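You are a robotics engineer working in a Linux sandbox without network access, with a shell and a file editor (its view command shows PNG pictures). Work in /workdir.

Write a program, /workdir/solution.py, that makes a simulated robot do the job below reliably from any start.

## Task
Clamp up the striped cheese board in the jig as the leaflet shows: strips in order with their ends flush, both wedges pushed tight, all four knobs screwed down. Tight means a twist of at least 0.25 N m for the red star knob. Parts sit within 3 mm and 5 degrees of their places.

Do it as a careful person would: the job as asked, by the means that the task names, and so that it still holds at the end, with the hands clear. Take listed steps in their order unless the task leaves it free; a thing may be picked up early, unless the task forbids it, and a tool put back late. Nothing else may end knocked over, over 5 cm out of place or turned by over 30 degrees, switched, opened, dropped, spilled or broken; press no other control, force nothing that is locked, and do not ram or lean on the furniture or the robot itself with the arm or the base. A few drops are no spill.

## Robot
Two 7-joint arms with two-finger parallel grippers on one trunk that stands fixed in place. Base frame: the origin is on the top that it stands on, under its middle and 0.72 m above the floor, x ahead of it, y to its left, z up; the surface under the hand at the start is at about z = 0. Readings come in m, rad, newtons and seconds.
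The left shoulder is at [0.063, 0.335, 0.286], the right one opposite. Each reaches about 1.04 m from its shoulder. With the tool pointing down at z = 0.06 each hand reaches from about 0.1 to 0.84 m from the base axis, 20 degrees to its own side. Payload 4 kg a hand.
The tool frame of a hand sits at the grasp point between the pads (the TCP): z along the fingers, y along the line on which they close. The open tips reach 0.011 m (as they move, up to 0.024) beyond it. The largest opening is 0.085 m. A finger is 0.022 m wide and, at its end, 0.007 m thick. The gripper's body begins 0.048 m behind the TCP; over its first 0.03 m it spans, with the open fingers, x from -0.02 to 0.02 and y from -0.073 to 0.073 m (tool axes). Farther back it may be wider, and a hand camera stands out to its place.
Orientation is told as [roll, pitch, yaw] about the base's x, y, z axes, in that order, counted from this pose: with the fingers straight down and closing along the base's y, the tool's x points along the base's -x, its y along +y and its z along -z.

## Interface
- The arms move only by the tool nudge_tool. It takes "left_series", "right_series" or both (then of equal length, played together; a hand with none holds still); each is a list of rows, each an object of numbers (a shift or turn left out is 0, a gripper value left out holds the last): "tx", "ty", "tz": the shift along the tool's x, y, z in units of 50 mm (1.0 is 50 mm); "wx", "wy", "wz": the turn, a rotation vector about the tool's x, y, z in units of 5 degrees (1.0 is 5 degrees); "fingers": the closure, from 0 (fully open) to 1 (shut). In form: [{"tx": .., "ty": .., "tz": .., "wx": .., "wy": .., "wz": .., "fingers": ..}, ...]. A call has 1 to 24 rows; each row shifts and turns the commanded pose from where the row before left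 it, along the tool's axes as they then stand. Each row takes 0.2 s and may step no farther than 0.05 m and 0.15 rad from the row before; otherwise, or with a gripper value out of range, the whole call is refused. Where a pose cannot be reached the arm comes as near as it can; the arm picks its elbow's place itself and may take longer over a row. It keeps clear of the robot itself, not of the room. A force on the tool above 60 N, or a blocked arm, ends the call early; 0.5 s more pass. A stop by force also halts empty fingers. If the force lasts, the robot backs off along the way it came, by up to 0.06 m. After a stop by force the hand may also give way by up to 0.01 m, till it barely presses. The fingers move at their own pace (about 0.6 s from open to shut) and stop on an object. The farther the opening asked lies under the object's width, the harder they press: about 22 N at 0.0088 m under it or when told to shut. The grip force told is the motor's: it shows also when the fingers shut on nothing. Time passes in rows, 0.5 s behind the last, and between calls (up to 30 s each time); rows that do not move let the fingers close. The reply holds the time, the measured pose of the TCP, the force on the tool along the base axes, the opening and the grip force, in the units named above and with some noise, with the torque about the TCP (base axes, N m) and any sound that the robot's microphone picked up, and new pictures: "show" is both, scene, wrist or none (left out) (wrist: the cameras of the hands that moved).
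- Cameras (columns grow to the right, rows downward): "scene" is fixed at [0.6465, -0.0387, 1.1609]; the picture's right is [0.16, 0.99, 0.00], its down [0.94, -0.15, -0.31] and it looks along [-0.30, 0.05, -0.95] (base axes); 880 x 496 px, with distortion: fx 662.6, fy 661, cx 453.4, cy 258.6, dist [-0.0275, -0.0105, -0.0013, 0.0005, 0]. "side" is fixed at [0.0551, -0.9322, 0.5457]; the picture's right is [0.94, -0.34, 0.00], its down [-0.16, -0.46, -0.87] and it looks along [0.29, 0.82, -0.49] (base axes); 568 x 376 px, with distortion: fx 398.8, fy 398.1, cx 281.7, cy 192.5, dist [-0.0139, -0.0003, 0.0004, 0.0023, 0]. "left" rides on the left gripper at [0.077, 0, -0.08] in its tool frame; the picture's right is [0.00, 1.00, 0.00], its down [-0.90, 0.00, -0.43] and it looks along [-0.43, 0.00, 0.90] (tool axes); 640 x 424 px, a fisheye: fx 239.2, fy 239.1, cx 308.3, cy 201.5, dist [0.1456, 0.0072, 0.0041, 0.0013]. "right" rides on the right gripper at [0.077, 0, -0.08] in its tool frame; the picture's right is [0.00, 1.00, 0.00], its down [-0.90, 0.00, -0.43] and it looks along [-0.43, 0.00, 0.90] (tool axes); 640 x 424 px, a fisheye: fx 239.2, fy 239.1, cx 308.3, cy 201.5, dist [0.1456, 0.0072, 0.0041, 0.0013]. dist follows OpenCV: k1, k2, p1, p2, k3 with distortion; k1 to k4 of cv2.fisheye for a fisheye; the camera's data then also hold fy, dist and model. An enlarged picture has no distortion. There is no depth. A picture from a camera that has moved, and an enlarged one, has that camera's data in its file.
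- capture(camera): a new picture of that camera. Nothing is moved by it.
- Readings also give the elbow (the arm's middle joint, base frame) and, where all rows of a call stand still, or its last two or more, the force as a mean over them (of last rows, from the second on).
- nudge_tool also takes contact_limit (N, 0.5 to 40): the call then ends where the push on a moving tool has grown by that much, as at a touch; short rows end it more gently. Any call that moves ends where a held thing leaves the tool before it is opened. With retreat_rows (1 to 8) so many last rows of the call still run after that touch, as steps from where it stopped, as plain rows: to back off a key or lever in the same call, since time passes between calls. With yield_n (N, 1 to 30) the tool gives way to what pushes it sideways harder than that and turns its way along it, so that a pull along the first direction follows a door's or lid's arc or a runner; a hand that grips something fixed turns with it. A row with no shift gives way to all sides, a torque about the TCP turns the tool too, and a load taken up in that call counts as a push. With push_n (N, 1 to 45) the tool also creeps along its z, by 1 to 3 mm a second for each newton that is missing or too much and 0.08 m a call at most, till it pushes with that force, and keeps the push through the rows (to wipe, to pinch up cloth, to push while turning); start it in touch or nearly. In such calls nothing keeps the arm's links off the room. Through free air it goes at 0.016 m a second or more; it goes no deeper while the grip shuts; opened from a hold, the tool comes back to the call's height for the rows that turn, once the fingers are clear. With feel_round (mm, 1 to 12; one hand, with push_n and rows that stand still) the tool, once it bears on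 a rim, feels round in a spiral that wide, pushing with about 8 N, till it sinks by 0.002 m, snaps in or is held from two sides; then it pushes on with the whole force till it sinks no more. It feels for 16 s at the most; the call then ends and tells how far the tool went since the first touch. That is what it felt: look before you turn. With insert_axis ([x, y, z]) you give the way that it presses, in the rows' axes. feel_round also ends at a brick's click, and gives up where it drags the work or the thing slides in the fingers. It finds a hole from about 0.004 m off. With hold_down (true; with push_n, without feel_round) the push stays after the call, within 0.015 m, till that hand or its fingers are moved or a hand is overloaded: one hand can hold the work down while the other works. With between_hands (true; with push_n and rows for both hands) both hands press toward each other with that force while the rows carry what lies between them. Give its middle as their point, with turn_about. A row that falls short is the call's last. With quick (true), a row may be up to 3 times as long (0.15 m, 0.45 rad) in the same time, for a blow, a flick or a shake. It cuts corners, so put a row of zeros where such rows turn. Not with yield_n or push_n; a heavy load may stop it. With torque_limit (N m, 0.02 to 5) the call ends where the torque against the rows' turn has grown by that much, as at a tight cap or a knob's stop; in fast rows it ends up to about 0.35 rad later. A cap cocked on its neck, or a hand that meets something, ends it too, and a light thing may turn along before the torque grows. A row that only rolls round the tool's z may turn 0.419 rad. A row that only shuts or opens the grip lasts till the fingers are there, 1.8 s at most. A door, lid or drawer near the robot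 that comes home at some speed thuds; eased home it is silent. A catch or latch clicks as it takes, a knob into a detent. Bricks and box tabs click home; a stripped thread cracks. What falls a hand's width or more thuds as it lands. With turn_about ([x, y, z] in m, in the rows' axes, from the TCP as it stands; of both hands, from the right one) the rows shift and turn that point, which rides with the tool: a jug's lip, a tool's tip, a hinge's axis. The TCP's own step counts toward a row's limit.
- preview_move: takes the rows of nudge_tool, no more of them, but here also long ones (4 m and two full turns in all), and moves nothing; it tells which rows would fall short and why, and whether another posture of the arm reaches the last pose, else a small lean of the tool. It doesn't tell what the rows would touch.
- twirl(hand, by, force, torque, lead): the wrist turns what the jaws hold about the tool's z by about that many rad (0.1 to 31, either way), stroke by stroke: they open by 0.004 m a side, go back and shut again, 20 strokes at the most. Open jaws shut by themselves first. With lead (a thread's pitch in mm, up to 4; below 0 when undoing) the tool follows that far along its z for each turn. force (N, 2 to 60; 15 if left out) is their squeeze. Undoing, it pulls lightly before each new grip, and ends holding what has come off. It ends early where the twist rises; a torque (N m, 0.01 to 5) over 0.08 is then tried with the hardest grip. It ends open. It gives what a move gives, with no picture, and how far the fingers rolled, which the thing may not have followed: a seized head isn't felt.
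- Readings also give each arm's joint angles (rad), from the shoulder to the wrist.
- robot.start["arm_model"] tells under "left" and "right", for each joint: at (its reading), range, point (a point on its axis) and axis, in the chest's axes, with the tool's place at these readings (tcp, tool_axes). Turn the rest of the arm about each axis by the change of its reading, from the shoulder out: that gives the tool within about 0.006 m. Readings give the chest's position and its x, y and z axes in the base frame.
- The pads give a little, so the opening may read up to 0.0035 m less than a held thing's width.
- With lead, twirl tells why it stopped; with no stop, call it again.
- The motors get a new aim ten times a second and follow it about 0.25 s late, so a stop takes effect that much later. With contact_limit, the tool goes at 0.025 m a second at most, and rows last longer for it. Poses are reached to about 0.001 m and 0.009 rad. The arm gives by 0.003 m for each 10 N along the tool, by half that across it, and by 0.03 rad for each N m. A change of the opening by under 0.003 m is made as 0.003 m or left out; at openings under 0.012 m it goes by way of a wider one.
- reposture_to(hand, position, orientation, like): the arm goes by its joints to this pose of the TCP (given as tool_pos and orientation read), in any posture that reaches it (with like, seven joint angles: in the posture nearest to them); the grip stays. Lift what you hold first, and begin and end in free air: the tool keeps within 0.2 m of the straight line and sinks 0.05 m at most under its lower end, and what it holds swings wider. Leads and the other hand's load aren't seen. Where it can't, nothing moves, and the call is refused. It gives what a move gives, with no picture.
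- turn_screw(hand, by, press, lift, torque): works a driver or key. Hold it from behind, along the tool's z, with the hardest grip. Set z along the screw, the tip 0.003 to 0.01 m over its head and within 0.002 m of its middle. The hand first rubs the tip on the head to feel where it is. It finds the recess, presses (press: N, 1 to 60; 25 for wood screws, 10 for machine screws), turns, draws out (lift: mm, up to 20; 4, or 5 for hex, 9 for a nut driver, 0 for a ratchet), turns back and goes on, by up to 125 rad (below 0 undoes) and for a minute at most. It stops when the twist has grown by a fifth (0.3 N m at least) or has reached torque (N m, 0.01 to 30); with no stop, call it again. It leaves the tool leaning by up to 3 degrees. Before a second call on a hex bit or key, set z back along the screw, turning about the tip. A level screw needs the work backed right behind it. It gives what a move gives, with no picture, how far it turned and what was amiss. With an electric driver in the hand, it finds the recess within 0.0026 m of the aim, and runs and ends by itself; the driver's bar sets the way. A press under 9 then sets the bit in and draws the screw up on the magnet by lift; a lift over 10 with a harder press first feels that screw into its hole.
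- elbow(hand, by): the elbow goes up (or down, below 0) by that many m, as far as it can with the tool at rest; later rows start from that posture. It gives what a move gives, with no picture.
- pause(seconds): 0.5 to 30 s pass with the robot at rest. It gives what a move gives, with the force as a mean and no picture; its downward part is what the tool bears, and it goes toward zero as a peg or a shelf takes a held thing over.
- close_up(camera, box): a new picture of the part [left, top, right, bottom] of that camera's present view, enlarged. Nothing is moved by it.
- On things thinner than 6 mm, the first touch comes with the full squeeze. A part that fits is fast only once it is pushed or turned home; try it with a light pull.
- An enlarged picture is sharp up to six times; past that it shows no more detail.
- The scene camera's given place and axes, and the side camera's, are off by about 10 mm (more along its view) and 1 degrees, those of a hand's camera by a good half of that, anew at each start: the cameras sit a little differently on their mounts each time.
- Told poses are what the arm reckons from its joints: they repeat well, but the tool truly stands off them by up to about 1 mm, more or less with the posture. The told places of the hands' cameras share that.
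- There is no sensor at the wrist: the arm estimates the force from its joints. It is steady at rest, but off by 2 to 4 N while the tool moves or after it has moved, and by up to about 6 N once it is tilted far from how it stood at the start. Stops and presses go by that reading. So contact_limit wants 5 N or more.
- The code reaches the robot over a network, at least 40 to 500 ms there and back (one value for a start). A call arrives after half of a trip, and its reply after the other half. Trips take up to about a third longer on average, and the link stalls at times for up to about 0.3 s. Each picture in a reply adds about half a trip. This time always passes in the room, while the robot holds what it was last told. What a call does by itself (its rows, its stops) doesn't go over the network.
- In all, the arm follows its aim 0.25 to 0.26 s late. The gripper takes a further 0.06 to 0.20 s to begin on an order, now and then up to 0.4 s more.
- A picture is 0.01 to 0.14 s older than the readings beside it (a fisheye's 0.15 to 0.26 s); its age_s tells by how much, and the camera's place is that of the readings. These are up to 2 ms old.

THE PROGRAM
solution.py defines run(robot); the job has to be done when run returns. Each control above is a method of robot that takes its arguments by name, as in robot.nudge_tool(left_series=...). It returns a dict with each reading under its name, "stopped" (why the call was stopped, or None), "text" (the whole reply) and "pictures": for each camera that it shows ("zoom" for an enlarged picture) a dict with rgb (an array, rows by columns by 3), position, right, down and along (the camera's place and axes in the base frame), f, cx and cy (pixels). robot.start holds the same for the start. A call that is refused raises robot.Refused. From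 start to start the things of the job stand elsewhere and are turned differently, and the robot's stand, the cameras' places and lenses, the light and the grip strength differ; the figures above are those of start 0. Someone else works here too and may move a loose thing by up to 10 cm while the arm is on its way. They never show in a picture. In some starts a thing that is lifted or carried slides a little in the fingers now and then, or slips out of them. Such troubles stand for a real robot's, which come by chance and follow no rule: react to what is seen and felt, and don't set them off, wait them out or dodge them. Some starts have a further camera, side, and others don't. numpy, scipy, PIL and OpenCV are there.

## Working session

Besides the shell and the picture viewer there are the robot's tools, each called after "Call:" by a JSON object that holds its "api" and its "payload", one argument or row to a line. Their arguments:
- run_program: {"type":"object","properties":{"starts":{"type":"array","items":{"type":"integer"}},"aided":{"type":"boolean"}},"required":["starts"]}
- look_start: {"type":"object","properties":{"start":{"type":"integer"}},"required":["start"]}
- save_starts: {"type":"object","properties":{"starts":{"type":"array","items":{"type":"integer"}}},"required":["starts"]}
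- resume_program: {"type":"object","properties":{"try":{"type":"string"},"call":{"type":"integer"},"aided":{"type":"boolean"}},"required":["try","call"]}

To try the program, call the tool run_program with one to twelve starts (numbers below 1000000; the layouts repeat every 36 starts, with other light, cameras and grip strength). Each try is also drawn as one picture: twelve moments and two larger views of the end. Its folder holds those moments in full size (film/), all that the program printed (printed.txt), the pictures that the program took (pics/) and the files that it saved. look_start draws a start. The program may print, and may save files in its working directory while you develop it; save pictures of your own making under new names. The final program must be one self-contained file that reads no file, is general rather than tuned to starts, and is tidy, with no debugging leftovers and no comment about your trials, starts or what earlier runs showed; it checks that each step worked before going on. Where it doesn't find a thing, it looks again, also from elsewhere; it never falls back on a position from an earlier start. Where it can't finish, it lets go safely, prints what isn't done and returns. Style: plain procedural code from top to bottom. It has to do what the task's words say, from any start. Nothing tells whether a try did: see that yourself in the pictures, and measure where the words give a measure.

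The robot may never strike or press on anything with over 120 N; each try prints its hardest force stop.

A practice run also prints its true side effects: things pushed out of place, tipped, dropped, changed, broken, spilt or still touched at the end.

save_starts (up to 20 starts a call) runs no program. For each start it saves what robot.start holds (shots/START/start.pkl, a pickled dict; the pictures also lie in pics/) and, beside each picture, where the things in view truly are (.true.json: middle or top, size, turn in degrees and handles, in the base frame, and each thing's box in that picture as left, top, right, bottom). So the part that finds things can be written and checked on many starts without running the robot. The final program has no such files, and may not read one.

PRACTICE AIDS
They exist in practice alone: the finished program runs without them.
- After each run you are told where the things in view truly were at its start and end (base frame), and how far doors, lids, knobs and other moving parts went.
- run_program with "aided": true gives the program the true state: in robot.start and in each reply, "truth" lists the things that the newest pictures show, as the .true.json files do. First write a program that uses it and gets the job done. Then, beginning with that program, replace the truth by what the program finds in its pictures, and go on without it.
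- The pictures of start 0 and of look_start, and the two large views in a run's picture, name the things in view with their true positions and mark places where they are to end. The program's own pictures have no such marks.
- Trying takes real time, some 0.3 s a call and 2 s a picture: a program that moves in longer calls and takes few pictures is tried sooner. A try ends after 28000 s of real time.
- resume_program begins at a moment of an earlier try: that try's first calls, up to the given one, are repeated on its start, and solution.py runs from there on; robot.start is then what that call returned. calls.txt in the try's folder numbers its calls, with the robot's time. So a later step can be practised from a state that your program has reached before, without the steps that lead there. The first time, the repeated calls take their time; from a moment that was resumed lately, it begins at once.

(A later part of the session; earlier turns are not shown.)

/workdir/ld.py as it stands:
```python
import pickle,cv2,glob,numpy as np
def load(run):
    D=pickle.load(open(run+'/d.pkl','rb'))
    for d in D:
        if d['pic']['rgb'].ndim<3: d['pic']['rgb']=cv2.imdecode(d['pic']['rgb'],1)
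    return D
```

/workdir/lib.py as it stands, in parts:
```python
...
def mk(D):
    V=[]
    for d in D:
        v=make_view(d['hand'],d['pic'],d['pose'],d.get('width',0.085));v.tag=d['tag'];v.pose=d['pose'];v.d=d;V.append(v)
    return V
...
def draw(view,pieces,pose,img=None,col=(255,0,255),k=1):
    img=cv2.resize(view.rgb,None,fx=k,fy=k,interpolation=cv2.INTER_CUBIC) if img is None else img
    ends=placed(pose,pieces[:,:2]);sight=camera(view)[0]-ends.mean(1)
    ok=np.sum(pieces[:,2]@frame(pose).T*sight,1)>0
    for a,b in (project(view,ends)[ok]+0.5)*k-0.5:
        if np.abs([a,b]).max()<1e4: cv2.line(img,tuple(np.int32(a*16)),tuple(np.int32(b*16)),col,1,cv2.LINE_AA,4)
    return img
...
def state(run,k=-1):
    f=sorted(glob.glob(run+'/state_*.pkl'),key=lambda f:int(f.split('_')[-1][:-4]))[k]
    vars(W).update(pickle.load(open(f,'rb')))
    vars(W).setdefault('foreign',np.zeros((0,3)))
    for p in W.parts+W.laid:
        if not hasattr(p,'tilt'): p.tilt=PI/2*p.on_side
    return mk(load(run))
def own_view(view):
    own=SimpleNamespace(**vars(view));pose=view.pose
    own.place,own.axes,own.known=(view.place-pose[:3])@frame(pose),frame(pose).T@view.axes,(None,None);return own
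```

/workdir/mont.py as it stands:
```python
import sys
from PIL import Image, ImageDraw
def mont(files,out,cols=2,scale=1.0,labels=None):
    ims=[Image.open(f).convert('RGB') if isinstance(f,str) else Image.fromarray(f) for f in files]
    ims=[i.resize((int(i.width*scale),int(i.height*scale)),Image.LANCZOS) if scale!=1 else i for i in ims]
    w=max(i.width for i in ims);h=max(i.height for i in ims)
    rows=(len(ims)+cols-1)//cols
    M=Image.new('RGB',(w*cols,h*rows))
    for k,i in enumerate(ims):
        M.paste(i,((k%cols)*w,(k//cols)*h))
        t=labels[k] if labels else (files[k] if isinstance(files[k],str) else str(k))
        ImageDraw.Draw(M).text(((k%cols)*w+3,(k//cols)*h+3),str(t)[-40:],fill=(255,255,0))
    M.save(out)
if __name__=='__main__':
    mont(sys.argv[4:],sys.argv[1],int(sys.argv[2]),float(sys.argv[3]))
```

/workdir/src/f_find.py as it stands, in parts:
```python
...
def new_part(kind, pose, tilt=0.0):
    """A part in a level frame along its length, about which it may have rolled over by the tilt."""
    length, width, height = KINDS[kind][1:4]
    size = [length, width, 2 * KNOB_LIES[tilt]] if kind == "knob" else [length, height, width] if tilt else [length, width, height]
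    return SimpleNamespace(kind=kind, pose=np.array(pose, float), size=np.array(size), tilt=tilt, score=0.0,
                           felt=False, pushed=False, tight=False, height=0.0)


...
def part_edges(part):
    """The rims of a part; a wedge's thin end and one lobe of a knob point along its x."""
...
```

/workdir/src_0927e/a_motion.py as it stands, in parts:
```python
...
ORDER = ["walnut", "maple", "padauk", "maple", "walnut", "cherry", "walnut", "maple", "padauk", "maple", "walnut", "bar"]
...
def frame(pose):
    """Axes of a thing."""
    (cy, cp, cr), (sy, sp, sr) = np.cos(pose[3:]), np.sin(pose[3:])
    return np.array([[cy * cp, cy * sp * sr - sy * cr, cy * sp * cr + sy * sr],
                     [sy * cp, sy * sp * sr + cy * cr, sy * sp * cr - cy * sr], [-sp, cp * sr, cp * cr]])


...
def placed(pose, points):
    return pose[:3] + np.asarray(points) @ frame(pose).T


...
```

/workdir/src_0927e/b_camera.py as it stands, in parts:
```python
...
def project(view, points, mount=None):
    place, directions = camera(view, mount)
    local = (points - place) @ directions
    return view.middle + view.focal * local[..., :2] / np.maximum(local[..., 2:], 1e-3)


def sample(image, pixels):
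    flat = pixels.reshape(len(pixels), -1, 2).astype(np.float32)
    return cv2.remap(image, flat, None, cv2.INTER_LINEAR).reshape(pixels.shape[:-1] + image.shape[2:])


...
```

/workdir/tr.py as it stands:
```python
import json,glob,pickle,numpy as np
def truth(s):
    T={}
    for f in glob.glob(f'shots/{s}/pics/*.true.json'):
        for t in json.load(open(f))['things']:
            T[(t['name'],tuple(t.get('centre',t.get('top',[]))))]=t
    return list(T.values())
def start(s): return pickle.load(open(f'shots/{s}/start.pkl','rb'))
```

View /workdir/v/a.png

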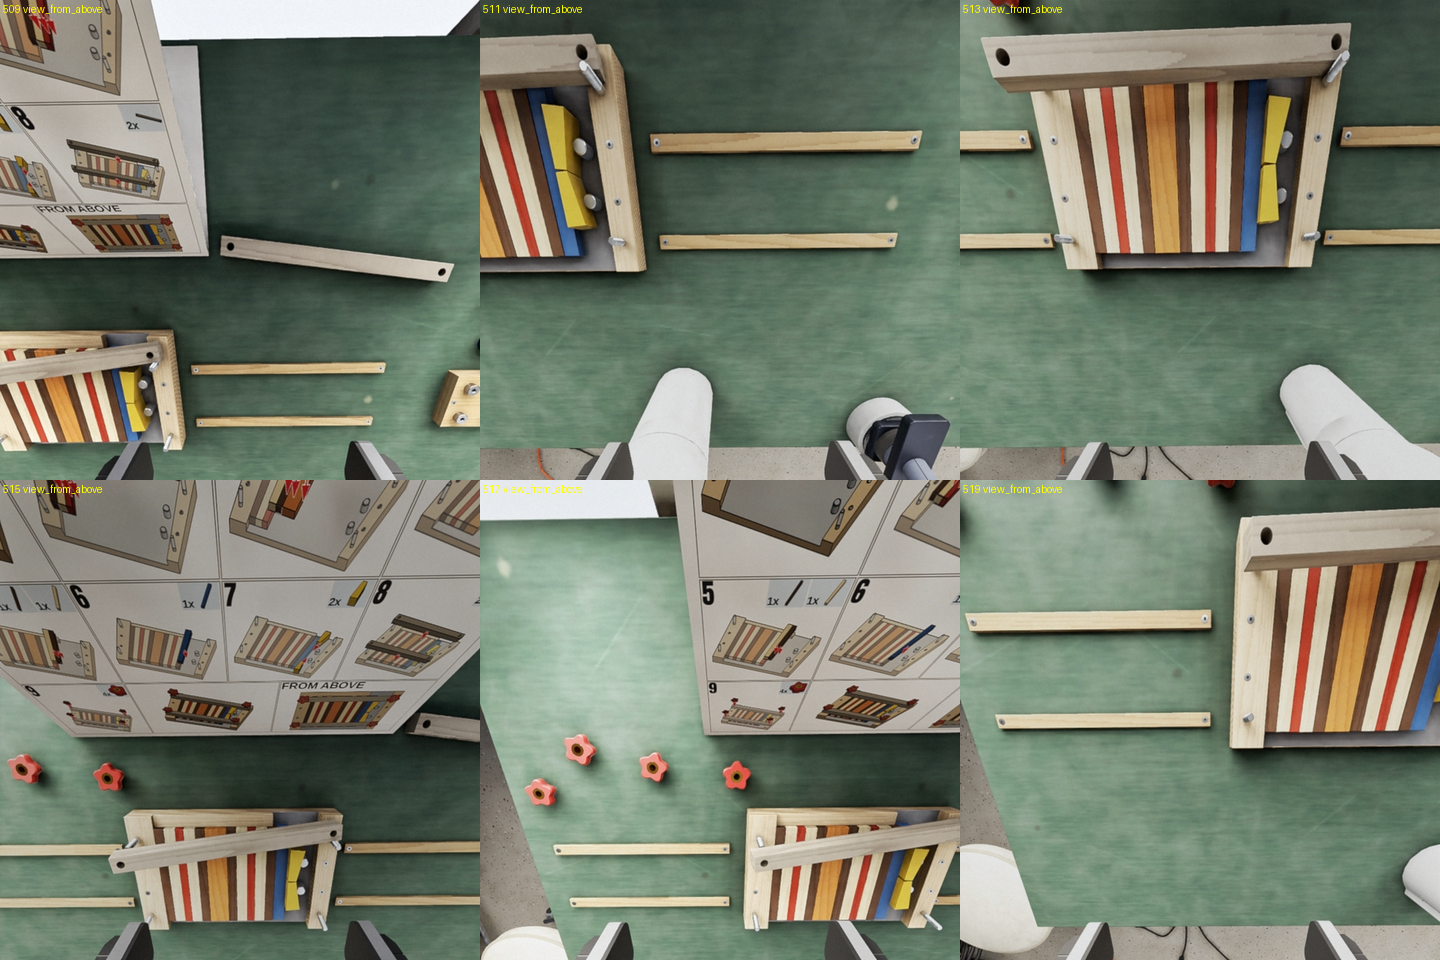

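```bash
cd /workdir; f(){ sed -n "/^$2 /,/^$3 .*SURVEY/p" runs/$1/log.txt | grep -v "settled\|jig in view\|lies\|CHECKP" | sed 's/  */ /g' | cut -c1-150; }; awk '$1>420 && $1<660' runs/039_start63/log.txt | grep -v "settled\|jig in view\|lies\|CHECKP\|look\|grip" | sed 's/  */ /g' | cut -c1-140; echo =====71;  awk '$1>386 && $1<590' runs/039_start71/log.txt | grep -v "settled\|jig in view\|lies\|CHECKP\|look\|grip" | sed 's/  */ /g' | cut -c1-140
```

```text
425 694s slid -16.4 0.331243 0.05685561
425 694s in hand maple [-16.1 0.3 -1. 1. -7.6 0.4] 0.42 [-16.4 0.2 -4.2 -0.5 -61.8 -0.1] 0.70
427 698s down [ 0.138 0.096 1.233 -0.143 -0.792 -1.135] [-0.2, -2.0, 1.8]
429 700s slid 10.6 [1.0, -0.8, 0.7] False
432 703s push right [ 0. -0.081 0.032 1.571 -0. 0. ] cost 2.04
437 713s pushed 23.7 of 22.0 [1.3, -2.5, 0.9] True
440 715s seen maple [ -2.8 -39.8 27.1 -2.9 -0. 1. ] 0.60 0.87
440 715s push right [-0.101 -0.044 0.056 3.138 0.085 -0.085] cost 3.40
445 724s push right [-0.003 -0.063 0.032 1.571 -0. 0. ] cost 2.14
450 733s pushed 5.8 of 4.0 [2.1, -2.5, 0.9] True
453 735s seen maple [ -3. -39.8 27. -2.2 -0.1 0.9] 0.61 0.89
453 735s push left [-0.101 -0.044 0.056 3.138 0.085 -0.085] cost 4.20
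460 749s NOT HOME maple
460 749s SURVEY
490 791s stock 11 of 13 min 0.4756792001857528 []
490 791s push right [-0.012 -0.064 0.032 1.571 -0. 0. ] cost 2.82
495 822s pushed 7.4 of 5.5 [2.1, -5.4, -0.3] True
498 825s seen maple [-11.8 -40.1 27.6 -1.8 0. 1. ] 0.74 0.91
498 825s push right [-0.108 -0.048 0.057 3.142 0. -0.24 ] cost 4.30
503 835s pushed 15.9 of 16.8 [-0.7, -0.1, 0.4] True
506 837s seen maple [ -0.1 -39.9 27.3 1.1 -0.1 -0.1] 0.80 0.91
506 837s plan left walnut [ 0.219 0.444 0.013 0.175 -0.044 0.022] hold [ 0.007 -0. 0.025 3.142 -0.3 0. ] 0.03 cost 4.56 True
518 855s slid 6.4 0.94018865 0.2470586
518 855s in hand walnut [-5.6 -1. 1.1 0.1 17.8 -0.5] 0.46 [-5.8 -0.9 -1.1 1.3 8.5 -0.5] 0.56
520 858s down [-0.3 0.4 -0.5 -5.6 -7.8 5.5] [-2.3, 3.2, 3.3]
522 860s push left [ 0. -0.095 0.032 1.571 -0. 0. ] cost 1.97
527 870s pushed 21.2 of 22.0 [-1.6, 0.1, 1.5] True
530 872s seen walnut [ -2.7 -55. 26.9 -1.2 -0. 1.3] 0.68 0.95
530 872s push left [-0.099 -0.06 0.056 3.142 0. -0.12 ] cost 4.16
535 882s push left [-0.003 -0.077 0.032 1.571 -0. 0. ] cost 2.14
540 890s pushed 3.2 of 4.0 [-1.5, 0.6, 1.8] True
543 892s seen walnut [ -8.5 -55.6 27.9 0.1 0.1 1. ] 0.72 0.97
543 892s push left [-0.104 -0.06 0.056 0. -0. 0.12 ] cost 4.16
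548 902s pushed 14.0 of 13.5 [-2.8, 1.2, 1.4] True
551 904s seen walnut [ 0.3 -55.4 27.5 0.6 -0. 0. ] 0.82 0.20
551 904s NOT HOME walnut
551 904s SURVEY
582 948s stock 10 of 13 min 0.533740559980925 []
582 948s push right [ 0.001 -0.079 0.032 1.571 -0. 0. ] cost 2.79
587 987s pushed 7.9 of 5.7 [1.7, -3.2, -0.3] True
590 989s seen walnut [ -0.2 -54.5 27.2 -1.6 0. 1.4] 0.72 0.95
590 989s plan right bar [ 0.342 -0.482 0.009 2.989 0. 0.014] hold [ 0. 0. 0.024 0. -0. 0. ] 0.034 cost 3.89 True
600 1004s slid 0.4 1.2539252 0.07232541
600 1004s in hand bar [-0.352 0.471 0.251 -2.042 2.089 -0.191] 0.74 [-0.338 0.484 0.571 -2.027 -0.062 -0.098] 0.74
602 1006s down [-0.442 -0.285 -0.496 5.364 -1.911 1.813] [0.9, -1.4, -0.6]
604 1009s push right [ 0. -0.105 0.032 4.712 -0. 0. ] cost 1.97
609 1018s pushed 17.7 of 14.5 [0.8, -8.2, 2.0] False
612 1021s seen bar [ -1. -70.4 26.5 -0.8 0.1 0.7] 0.56 1.00
612 1021s NOT HOME bar
612 1021s SURVEY
642 1070s stock 9 of 10 min 0.5230959935479642 []
642 1070s push right [-0.002 -0.096 0.032 1.571 -0. 0. ] cost 2.76
647 1107s pushed 7.6 of 5.5 [0.2, -3.2, 0.9] True
650 1109s seen bar [ -0.9 -71. 26.7 -2.6 -0. 1.3] 0.69 1.00
650 1109s plan right wedge [ 0.554 -0.264 0.016 5.418 0. -0.007] hold [ 0. 0. 0.031 0. -0. 0. ] 0.0345 cost 0.95 True
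=====71
396 724s slid -23.0 0.40700188 0.15939738
396 724s in hand maple [-23.1 -1.2 0.3 -4. -3.4 -0.1] 0.71 [-23.1 -1.2 0.6 -6.3 -61. -0.1] 0.60
398 728s down [ 0.028 -0.569 -0.277 -4.767 1.369 2.112] [-1.3, 0.0, 0.3]
400 731s slid 10.7 [-2.0, 1.4, -2.3] False
403 734s push left [-0. -0.081 0.032 1.571 -0. 0. ] cost 2.03
408 745s pushed 20.7 of 22.0 [-1.2, -1.1, -0.3] True
411 748s seen maple [ -3. -39.9 27.2 -1.1 0.1 1.2] 0.63 0.93
411 748s push left [-0.101 -0.044 0.056 3.138 0.085 -0.085] cost 3.40
416 758s push left [-0.003 -0.063 0.032 1.571 -0. 0. ] cost 2.15
421 767s pushed 3.0 of 4.0 [-1.2, -1.1, -0.6] True
424 770s seen maple [ -2.7 -39.6 27.2 -0.5 0. 1. ] 0.63 0.94
424 770s push left [-0.101 -0.044 0.056 -0.004 -0.085 0.085] cost 3.40
429 780s NOT HOME maple
429 780s SURVEY
460 834s stock 11 of 12 min 0.4944322282825727 []
460 834s push right [-0.018 -0.064 0.032 1.571 -0. 0. ] cost 2.85
465 869s pushed 6.9 of 5.4 [2.3, 1.5, -3.1] True
468 872s seen maple [-17.8 -40.3 28. -1.1 -0. 1.2] 0.71 0.96
468 872s push right [-0.116 -0.044 0.056 3.138 0.085 -0.085] cost 3.40
473 883s pushed 22.6 of 22.8 [1.2, 2.5, -1.9] True
476 886s seen maple [ 0.3 -40.4 27.8 2.8 -0. 0.2] 0.55 0.94
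476 886s plan right walnut [ 0.281 0.185 0.009 0.06 0. -0.013] hold [-0.058 0. 0.023 3.142 -0. 0. ] 0.03 cost 4.55 True
486 900s slid -0.8 0.5384624 0.16270274
486 900s in hand walnut [-0.748 0.512 -0.081 4.752 0.557 -0.022] 0.64 [-0.8 0.6 -2.7 3.5 38.6 -0. ] 0.70
488 904s down [ 0.134 0.55 -0.577 -1.706 -3.557 -0.975] [2.4, 0.7, 0.2]
490 907s push right [-0. -0.095 0.032 1.571 -0. 0. ] cost 2.01
495 918s pushed 23.5 of 22.0 [2.5, 0.2, -1.3] True
498 921s seen walnut [ -2.9 -55.3 27.6 0.5 -0. 1.7] 0.64 0.93
498 921s push right [-0.099 -0.06 0.056 3.142 0. -0.12 ] cost 4.16
503 931s pushed 7.5 of 7.9 [1.7, 0.3, -2.8] True
506 934s seen walnut [ 0.2 -55. 27.4 1.2 -0. -0.1] 0.67 0.98
506 934s plan right bar [ 0.332 -0.432 0.015 -0.007 0. -0.018] hold [ 0. 0. 0.024 3.142 -0. 0. ] 0.034 cost 3.86 True
516 950s slid 0.6 1.041335 0.12565072
516 950s in hand bar [-0.618 0.615 0.175 -0.473 -0.958 0.188] 0.71 [-0.579 0.634 0.689 -0.29 4.174 0.131] 0.71
518 953s down [-0.195 0.198 0.128 0.371 4.958 -0.188] [3.1, 1.9, -1.9]
520 956s push right [-0. -0.105 0.032 4.712 -0. 0. ] cost 1.97
525 966s pushed 17.9 of 14.5 [0.8, -5.4, -0.2] False
528 968s seen bar [ -0.7 -70.9 25.9 0.8 -0. 0.3] 0.59 1.00
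528 968s NOT HOME bar
528 968s SURVEY
558 1012s stock 9 of 10 min 0.43729181833844477 []
558 1012s push right [-0.001 -0.096 0.032 1.571 -0. 0. ] cost 2.76
563 1050s pushed 7.4 of 5.6 [3.2, -1.9, -1.7] True
566 1053s seen bar [ -0.3 -71.2 26.7 -0.3 0.1 1.6] 0.68 1.00
566 1053s plan right wedge [ 0.563 -0.253 0.016 5.184 0. -0.017] hold [0.004 0. 0.033 0. 0.15 0. ] 0.0345 cost 2.14 True
577 1072s in hand wedge [ 0.202 0. -0.287 -0.607 -4.202 0.132] 0.70 [ 0.271 -0. -0.392 0.236 -4.887 0.084] 0.68
579 1076s down [ 0.243 0.516 -0.19 1.595 -2.202 0.039] [1.5, 0.9, -0.8]
581 1080s drive 0.9 [0.0, 4.7, -1.7]
582 1081s drive 0.7 [-0.4, 4.6, -1.7]
583 1082s drive -1.0 [0.2, 5.0, -2.1]
584 1084s drive -0.9 [1.1, 4.9, -2.5]
588 1088s plan left wedge [ 0.194 -0.264 0.016 3.689 0. -0.001] hold [-0.004 0. 0.033 0. -0.15 0. ] 0.0345 cost 2.02 True
```

```bash
cd /workdir; cat > t24.py <<'E'
from lib import *
import lib
ims=[];lab=[]
for a in sys.argv[1:]:
    run,c=a.split(',');V=state('runs/'+run);v=[v for v in V if v.tag.split()[0]==c][0]
    kind,grip,tilt=v.d['grip'];p=new_part(kind,grip,tilt);p.grip=grip;o=own_view(v)
    im=draw(o,part_edges(p),grip);ims.append(im[100:520,150:490]);lab.append(a)
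mont(ims,'v/a.png',4,1.1,labels=lab)
E
python t24.py 039_start63,425 039_start71,396 038_start49,334 038_start49,441 039_start63,518 039_start71,486; grep -h " slid -\?[0-9.]* [0-9]" runs/03[89]_*/log.txt | awk '{v=$4<0?-$4:$4; if (v>3.5) print $0}' | wc -l;  grep -h " slid -\?[0-9.]* [0-9]" runs/03[89]_*/log.txt | wc -l; grep " slid -\?[0-9.]* [0-9]" runs/03[89]_*/log.txt | awk '{v=$4<0?-$4:$4; if (v>3.5) print $0}' | cut -c6-80
```

```text
29
341
038_start48/log.txt:166 312s slid 4.4 1.346964 0.4345551
038_start48/log.txt:216 398s slid 4.8 1.3364745 0.45617074
038_start48/log.txt:241 438s slid 10.0 1.2340046 0.4184018
038_start49/log.txt:309 468s slid -6.2 0.50414044 0.01894892
038_start49/log.txt:334 501s slid 14.6 1.5582058 0.53602165
038_start49/log.txt:441 686s slid 12.6 1.5224866 0.47441417
038_start50/log.txt:349 684s slid 5.8 0.3612351 0.06359861
038_start51/log.txt:375 728s slid 5.2 0.8301345 0.23775609
038_start52/log.txt:348 688s slid -3.8 0.67671007 0.07537676
038_start53/log.txt:409 724s slid 8.2 0.6305639 0.20883918
038_start56/log.txt:73 156s slid 3.6 1.7642901 0.41727927
038_start59/log.txt:150 257s slid 4.4 1.125648 0.093300544
039_start61/log.txt:191 349s slid 7.6 1.4091687 0.47252962
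039_start62/log.txt:73 137s slid 3.6 1.5217935 0.35834518
039_start62/log.txt:471 766s slid 4.0 0.7680238 0.11486485
039_start62/log.txt:612 998s slid -5.6 0.8476017 0.7028728
039_start63/log.txt:266 420s slid 6.4 0.63624877 0.09708222
039_start63/log.txt:425 694s slid -16.4 0.331243 0.05685561
039_start63/log.txt:518 855s slid 6.4 0.94018865 0.2470586
039_start65/log.txt:242 365s slid 6.6 0.7595461 0.08230485
039_start67/log.txt:150 290s slid 11.8 1.8769412 0.21582547
039_start67/log.txt:186 354s slid 4.4 1.1363032 0.3852319
039_start67/log.txt:240 447s slid 4.0 1.8250891 0.43290645
039_start67/log.txt:493 900s slid 13.0 1.6008924 1.2762383
039_start68/log.txt:306 461s slid 4.0 0.6081952 0.10097644
039_start71/log.txt:123 230s slid 9.6 1.4791957 0.33521783
039_start71/log.txt:156 282s slid 4.6 1.164912 0.07671088
039_start71/log.txt:221 400s slid 5.6 1.2420317 0.38804471
039_start71/log.txt:396 724s slid -23.0 0.40700188 0.15939738
```

View /workdir/v/a.png

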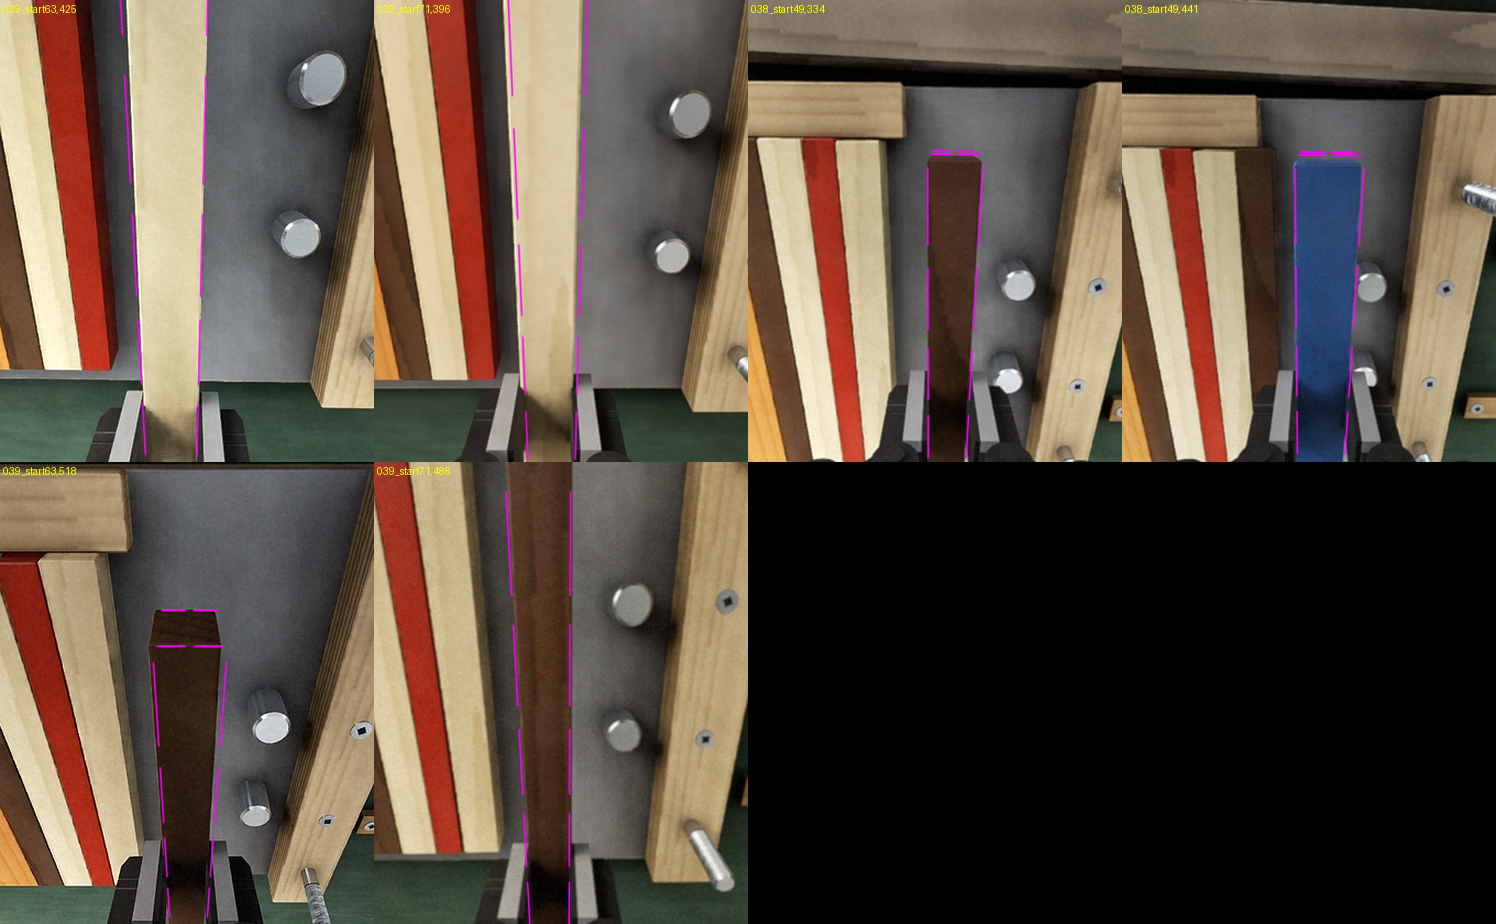

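```bash
cd /workdir; cat ed.py; grep -h -B1 " felt \[" runs/03[389]_*/log.txt | grep -v "^--" | grep "felt" | sed 's/  */ /g' | cut -c1-100; cat > t25.py <<'E'
"""collect the profiles for slid_along"""
from lib import *
import lib;lib.log=lambda *a:None
out=[]
for run in sorted(glob.glob('runs/03[389]_*')):
    if not os.path.exists(run+'/d.pkl'): continue
    f=sorted(glob.glob(run+'/state_*.pkl'),key=lambda f:int(f.split('_')[-1][:-4]))[-1];vars(W).update(pickle.load(open(f,'rb')))
    for d in pickle.load(open(run+'/d.pkl','rb')):
        if 'look_in_hand' not in d['tag'] or d['grip'][0] not in ORDER: continue
        d['pic']['rgb']=cv2.imdecode(d['pic']['rgb'],1);v=mk([d])[0];o=own_view(v)
        kind,grip,tilt=d['grip'];end=-np.sign(frame(grip)[0,0]);p=new_part(kind,grip,tilt)
        ahead=placed(grip,[end*0.08,0,0])[0]
        steps=np.arange(-0.024,0.016,0.0002)
        line=placed(grip,[[[end*(0.08+s),a,p.size[2]/2] for s in steps] for a in (-0.002,-0.001,0,0.001,0.002)])
        px=project(o,line);tones=sample(o.tones,np.clip(px,0,639)).mean(0)
        out.append((run[5:],d['tag'].split()[0],kind,ahead,grip[4]*end,px[2,:,1],tones))
pickle.dump(out,open('slid.pkl','wb'));print(len(out))
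E
python t25.py
```

```text
def sub(f,a,b):
    f='/workdir/src/'+f if not f.startswith('/') else f
    s=open(f).read(); assert s.count(a)==1,(f,a,s.count(a)); open(f,'w').write(s.replace(a,b))
def fn(f,name,new):
    """replace a top-level function"""
    import re
    f='/workdir/src/'+f;s=open(f).read()
    m=re.search(r'^def %s\(.*?(?=\n\n\n|\n?\Z)'%name,s,re.S|re.M);assert m,(f,name)
    open(f,'w').write(s[:m.start()]+new.strip('\n')+s[m.end():])
490 786s felt [ 2.8 0.4 11.6 -4.2 9. -2. ] [1.4, -0.9, 0.1]
479 953s felt [ -0.5 0.6 3.7 -29.5 5.4 3.9] [1.2, 0.5, 7.6]
690 1576s felt [ 3.1 -0.3 7.5 0.3 2. -2. ] [0.2, -0.7, 0.4]
663 1215s felt [ 0.7 -2.9 -0.9 0.7 16.9 -0.1] [0.2, -1.7, 0.0]
713 1443s felt [-1.059 -0.44 6.349 -2.958 2. -7. ] [2.2, -1.1, -0.2]
689 1210s felt [-0.1 -0.4 6.2 3.7 -9. 9. ] [-1.2, 0.0, 1.6]
749 1598s felt [ 3.184 -0.147 6.882 -0.883 3. 0. ] [-0.5, -0.8, 1.7]
646 1194s felt [ 3.1 -3.6 13.3 3.1 -3. 0. ] [1.5, -0.4, 1.7]
674 1237s felt [ 2.6 0.5 7.6 1.7 3. -3. ] [0.6, -1.2, 0.6]
618 1025s felt [ 0.4 -9.1 -3. -1.5 0.8 -7.6] [-1.6, 5.3, 8.1]
775 1389s felt [ 1.3 -3.5 11.8 -1.1 -2. 0. ] [-1.7, -0.2, 0.9]
814 1434s felt [ 1.4 -1.4 9.2 4.8 0. 5. ] [-2.1, 5.6, 10.5]
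532 986s felt [ 1. -3.9 -7.1 3.4 1.9 -2.8] [-0.1, 2.6, 4.5]
742 1524s felt [ 2.9 -0.1 7.4 -4.6 -2. 2. ] [0.4, -0.6, 1.4]
677 1228s felt [ 2.9 -0. 7.5 0.2 9. 4. ] [0.9, -0.1, 1.9]
437 763s felt [-1.7 0.1 9.6 -5. -5.2 12.9] [0.1, 0.9, 1.1]
493 872s felt [ 1.8 -1.5 10.3 -1.7 -7. 4. ] [-1.2, -1.2, 3.0]
634 1220s felt [-0. -2.3 10.3 1.3 11. 2. ] [0.0, 0.2, 1.4]
542 863s felt [ -0.7 -1.8 19.2 -11.9 12.8 5.2] [1.0, 7.0, 5.2]
769 1458s felt [ 2.8 -2.7 12.6 0.2 9. 3. ] [-2.2, 1.1, -0.7]
445
```

```bash
cd /workdir; cat > t26.py <<'E'
import pickle,numpy as np
D=pickle.load(open('slid.pkl','rb'));steps=np.arange(-0.024,0.016,0.0002)*1000
R=[]
for run,c,kind,ahead,pitch,rows,tones in D:
    if not -0.104<ahead<-0.064: continue
    con=np.linalg.norm(tones[6:]-tones[:-6],axis=1)
    def at(th):
        f=np.argmax(con>th);return steps[3+f+np.argmax(con[f:f+8])] if con.max()>th else 0
    old=at(max(0.1,0.35*con.max()));res=[at(t) for t in (0.1,0.13,0.16,0.2)]
    R.append([old]+res)
    if np.abs([old]+res).max()>3: print(run,c,kind,'%.3f %.2f'%(ahead,pitch),np.round([old]+res,1),'grain %.2f'%con[:80].max(),int(rows[120]))
R=np.array(R);print(len(R),(np.abs(R)>3).sum(0),np.median(R,0))
print(sum(d[3]<=-0.104 for d in D),[(round(d[3],3),int(d[5][120])) for d in D if d[3]<=-0.104][:30])
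E
python t26.py
```

```text
033_start38 228 walnut -0.080 -0.00 [ 3.4 -0.  -0.  -0.  -0. ] grain 0.03 228
033_start38 329 walnut -0.077 -0.30 [ 5.6 -1.4 -1.4 -1.4 -1.4] grain 0.05 259
033_start39 254 maple -0.080 0.00 [ 8.  -1.6 -1.6 -1.6 -1.6] grain 0.02 145
033_start39 312 maple -0.077 -0.30 [3.4 3.4 3.4 3.4 3.4] grain 0.03 166
033_start40 351 walnut -0.077 -0.30 [ 5.2 -0.2 -0.2 -0.2 -0.2] grain 0.04 246
033_start41 234 walnut -0.079 -0.15 [-22.4 -22.4 -22.4 -22.4 -22.4] grain 0.90 212
033_start41 269 maple -0.079 -0.15 [8.2 1.  1.  1.  1. ] grain 0.01 215
033_start41 337 maple -0.077 -0.30 [4. 4. 4. 4. 4.] grain 0.01 231
033_start43 102 maple -0.064 -0.15 [ 5.4 -0.4 -0.4 -0.4  5.4] grain 0.02 295
033_start43 177 walnut -0.080 -0.00 [ 3.4 -0.8 -0.8 -0.8 -0.8] grain 0.05 225
033_start43 231 walnut -0.064 -0.15 [5.4 5.4 5.4 5.4 5.4] grain 0.05 296
033_start45 98 maple -0.080 0.00 [11.4 -0.2 -0.2 -0.2 -0.2] grain 0.02 187
033_start45 239 walnut -0.080 -0.00 [12.   0.4  0.4  0.4  0.4] grain 0.04 186
033_start47 125 padauk -0.065 0.00 [ 3.8 -0.  -0.  -0.  -0. ] grain 0.05 301
038_start48 66 walnut -0.080 0.00 [3.2 3.2 3.2 3.2 3.2] grain 0.02 237
038_start48 166 walnut -0.080 0.00 [4.4 0.2 0.2 0.2 0.2] grain 0.03 237
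038_start48 216 walnut -0.080 0.00 [4.8 1.2 1.2 1.2 1.2] grain 0.03 238
038_start48 241 maple -0.065 -0.00 [10.   1.4  1.4  1.4  1.4] grain 0.04 296
038_start48 300 maple -0.080 0.00 [3.2 3.2 3.2 3.2 3.2] grain 0.01 237
038_start49 282 padauk -0.065 0.00 [3.4 1.2 1.2 1.2 1.2] grain 0.05 275
038_start49 334 walnut -0.080 -0.00 [14.6 -1.  -0.8 -0.8 -0.4] grain 0.05 239
038_start49 441 bar -0.080 -0.00 [12.6 -1.6 -1.4 -1.2 -1.2] grain 0.04 240
038_start50 349 maple -0.077 -0.30 [5.8 5.8 5.8 5.8 5.8] grain 0.03 269
038_start51 375 bar -0.077 -0.30 [5.2 1.  1.  1.  1. ] grain 0.03 235
038_start53 409 maple -0.073 -0.45 [ 8.2 -0.8 -0.8 -0.8 -0.8] grain 0.03 263
038_start54 177 walnut -0.080 0.00 [ 3.2 -0.6 -0.6 -0.6 -0.6] grain 0.03 229
038_start56 73 walnut -0.080 0.00 [ 3.6 -1.  -1.  -1.  -1. ] grain 0.04 230
038_start58 227 walnut -0.080 0.00 [3.2 1.8 1.8 2.8 2.8] grain 0.05 223
038_start59 150 maple -0.064 -0.15 [4.4 4.4 4.4 4.4 4.4] grain 0.01 273
039_start61 191 maple -0.065 0.00 [7.6 1.2 1.2 1.2 1.2] grain 0.01 271
039_start62 73 walnut -0.080 0.00 [3.6 0.2 0.2 0.2 0.2] grain 0.05 230
039_start62 125 padauk -0.080 0.00 [-3.2 -3.2 -3.2 -3.2 -3.2] grain 0.04 216
039_start62 471 bar -0.077 -0.30 [ 4.2 -1.   4.2  4.2  4.2] grain 0.05 247
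039_start63 266 maple -0.064 -0.15 [6.4 6.4 6.4 6.4 6.4] grain 0.02 318
039_start63 518 walnut -0.077 -0.30 [6.4 0.8 1.  1.  1. ] grain 0.05 267
039_start65 217 walnut -0.080 0.00 [3.2 1.8 1.8 1.8 1.8] grain 0.07 216
039_start65 242 maple -0.064 -0.15 [6.6 6.6 6.6 6.6 6.6] grain 0.02 313
039_start67 150 maple -0.080 0.00 [11.8  1.8  1.8  1.8  1.8] grain 0.01 196
039_start67 186 walnut -0.080 -0.00 [ 4.4 -0.2 -0.2 -0.2 -0. ] grain 0.02 229
039_start67 240 walnut -0.080 0.00 [4.  0.4 0.4 0.6 0.6] grain 0.03 230
039_start68 175 walnut -0.080 0.00 [ 3.4 -0.6 -0.4 -0.4 -0.4] grain 0.04 220
039_start68 306 maple -0.077 -0.30 [ 4.2 -0.2  4.2  4.2  4.2] grain 0.02 202
039_start69 73 walnut -0.080 0.00 [ 3.2 -0.4 -0.2 -0.2 -0.2] grain 0.03 228
039_start71 123 padauk -0.073 -0.45 [ 9.6 -0.  -0.  -0.   1.2] grain 0.04 284
039_start71 156 maple -0.077 -0.30 [4.6 4.6 4.6 4.6 4.6] grain 0.01 252
039_start71 221 walnut -0.080 0.00 [ 5.6 -1.6 -1.6 -1.6 -1.6] grain 0.04 252
409 [46 12 14 14 15] [ 2.00000000e-01 -1.45716772e-13 -1.45716772e-13 -1.45716772e-13
  2.00000000e-01]
24 [(np.float64(-0.117), -36), (np.float64(-0.11), 71), (np.float64(-0.11), 57), (np.float64(-0.138), -91), (np.float64(-0.15), -321), (np.float64(-0.138), -378), (np.float64(-0.11), 104), (np.float64(-0.11), 73), (np.float64(-0.134), -100), (np.float64(-0.135), -169), (np.float64(-0.15), -330), (np.float64(-0.134), -142), (np.float64(-0.125), -9), (np.float64(-0.125), -70), (np.float64(-0.125), -41), (np.float64(-0.134), -111), (np.float64(-0.11), 69), (np.float64(-0.15), -290), (np.float64(-0.11), 51), (np.float64(-0.11), 48), (np.float64(-0.125), -153), (np.float64(-0.125), -34), (np.float64(-0.138), -132), (np.float64(-0.138), -55)]
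```

```bash
cd /workdir; cp -r src src_0927f; sed -i 's/res=\[at(t) for t in (0.1,0.13,0.16,0.2)\]/res=[at(t) for t in (0.085,np.clip(2*con[:60].max(),0.05,0.1),np.clip(2.5*con[:60].max(),0.04,0.1),np.clip(3*con[:60].max(),0.06,0.1))]/; s/-0.104<ahead/-0.112<ahead/; s/np.abs(\[old\]+res)/np.abs(res)/' t26.py; python t26.py | head -30 | cut -c1-150
```

```text
033_start38 125 padauk -0.080 0.00 [  0.2 -16.6  -0.2  -0.2  -0.2] grain 0.09 212
033_start38 203 cherry -0.110 0.00 [-0.2 -0.2 -4.8 -0.2 -0.2] grain 0.02 71
033_start39 312 maple -0.077 -0.30 [3.4 1.  1.  1.  3.4] grain 0.03 166
033_start40 154 maple -0.065 0.00 [-0.  -0.  -3.4 -3.4 -3.4] grain 0.02 279
033_start41 234 walnut -0.079 -0.15 [-22.4 -22.4 -22.4 -22.4 -22.4] grain 0.90 212
033_start41 337 maple -0.077 -0.30 [ 4.  4.  4. -1.  4.] grain 0.01 231
033_start43 231 walnut -0.064 -0.15 [5.4 1.  5.4 5.4 5.4] grain 0.05 296
033_start46 73 walnut -0.080 -0.00 [ 0.2 -0.  -8.8 -8.8 -8.8] grain 0.06 221
033_start46 123 padauk -0.080 -0.00 [ 0.6  0.4 -9.6 -9.6  0.4] grain 0.05 223
033_start47 125 padauk -0.065 0.00 [ 3.8 -0.  -8.  -8.  -0. ] grain 0.05 301
033_start47 233 walnut -0.080 -0.00 [ 1.   0.4 -8.4 -8.4  0.2] grain 0.05 239
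033_start47 283 padauk -0.080 0.00 [-0.8 -1.4 -8.4 -1.4 -1.4] grain 0.05 240
033_start47 334 walnut -0.080 -0.00 [ -0.2 -16.   -0.4  -0.4  -0.4] grain 0.09 239
038_start48 66 walnut -0.080 0.00 [3.2 3.2 3.2 3.2 3.2] grain 0.02 237
038_start48 300 maple -0.080 0.00 [3.2 3.2 3.2 3.2 3.2] grain 0.01 237
038_start50 349 maple -0.077 -0.30 [ 5.8  5.8 -1.   5.8  5.8] grain 0.03 269
038_start52 337 walnut -0.080 -0.00 [ -1.4 -12.   -1.4  -1.4  -1.4] grain 0.10 196
038_start53 176 padauk -0.080 -0.00 [ 0.2 -0.  -9.2 -0.  -0. ] grain 0.06 202
038_start55 284 padauk -0.080 -0.00 [ -1.6 -10.4  -1.6  -1.6  -1.6] grain 0.09 190
038_start59 125 padauk -0.080 -0.00 [  1.2 -13.6   0.2   0.2   0.2] grain 0.09 196
039_start62 125 padauk -0.080 0.00 [-3.2 -3.2 -3.2 -3.2 -3.2] grain 0.04 216
039_start65 242 maple -0.064 -0.15 [6.6 6.6 0.2 0.2 0.2] grain 0.02 313
039_start65 268 padauk -0.080 0.00 [  0.6 -19.8   0.6   0.6   0.6] grain 0.09 215
039_start70 322 padauk -0.080 0.00 [-0.4 -0.6 -9.6 -0.6 -0.6] grain 0.05 225
039_start70 374 maple -0.079 -0.15 [ 1.   1.  -3.2 -3.2 -3.2] grain 0.02 238
039_start71 156 maple -0.077 -0.30 [ 4.6  4.6 -1.8 -1.8 -1.8] grain 0.01 252
416 [46 14 16 12 11] [ 2.00000000e-01 -1.45716772e-13 -2.00000000e-01 -2.00000000e-01
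 -1.45716772e-13]
24 [(np.float64(-0.117), -36), (np.float64(-0.11), 71), (np.float64(-0.11), 57), (np.float64(-0.138), -91), (np.float64(-0.15), -321), (np.float64(-0.
```

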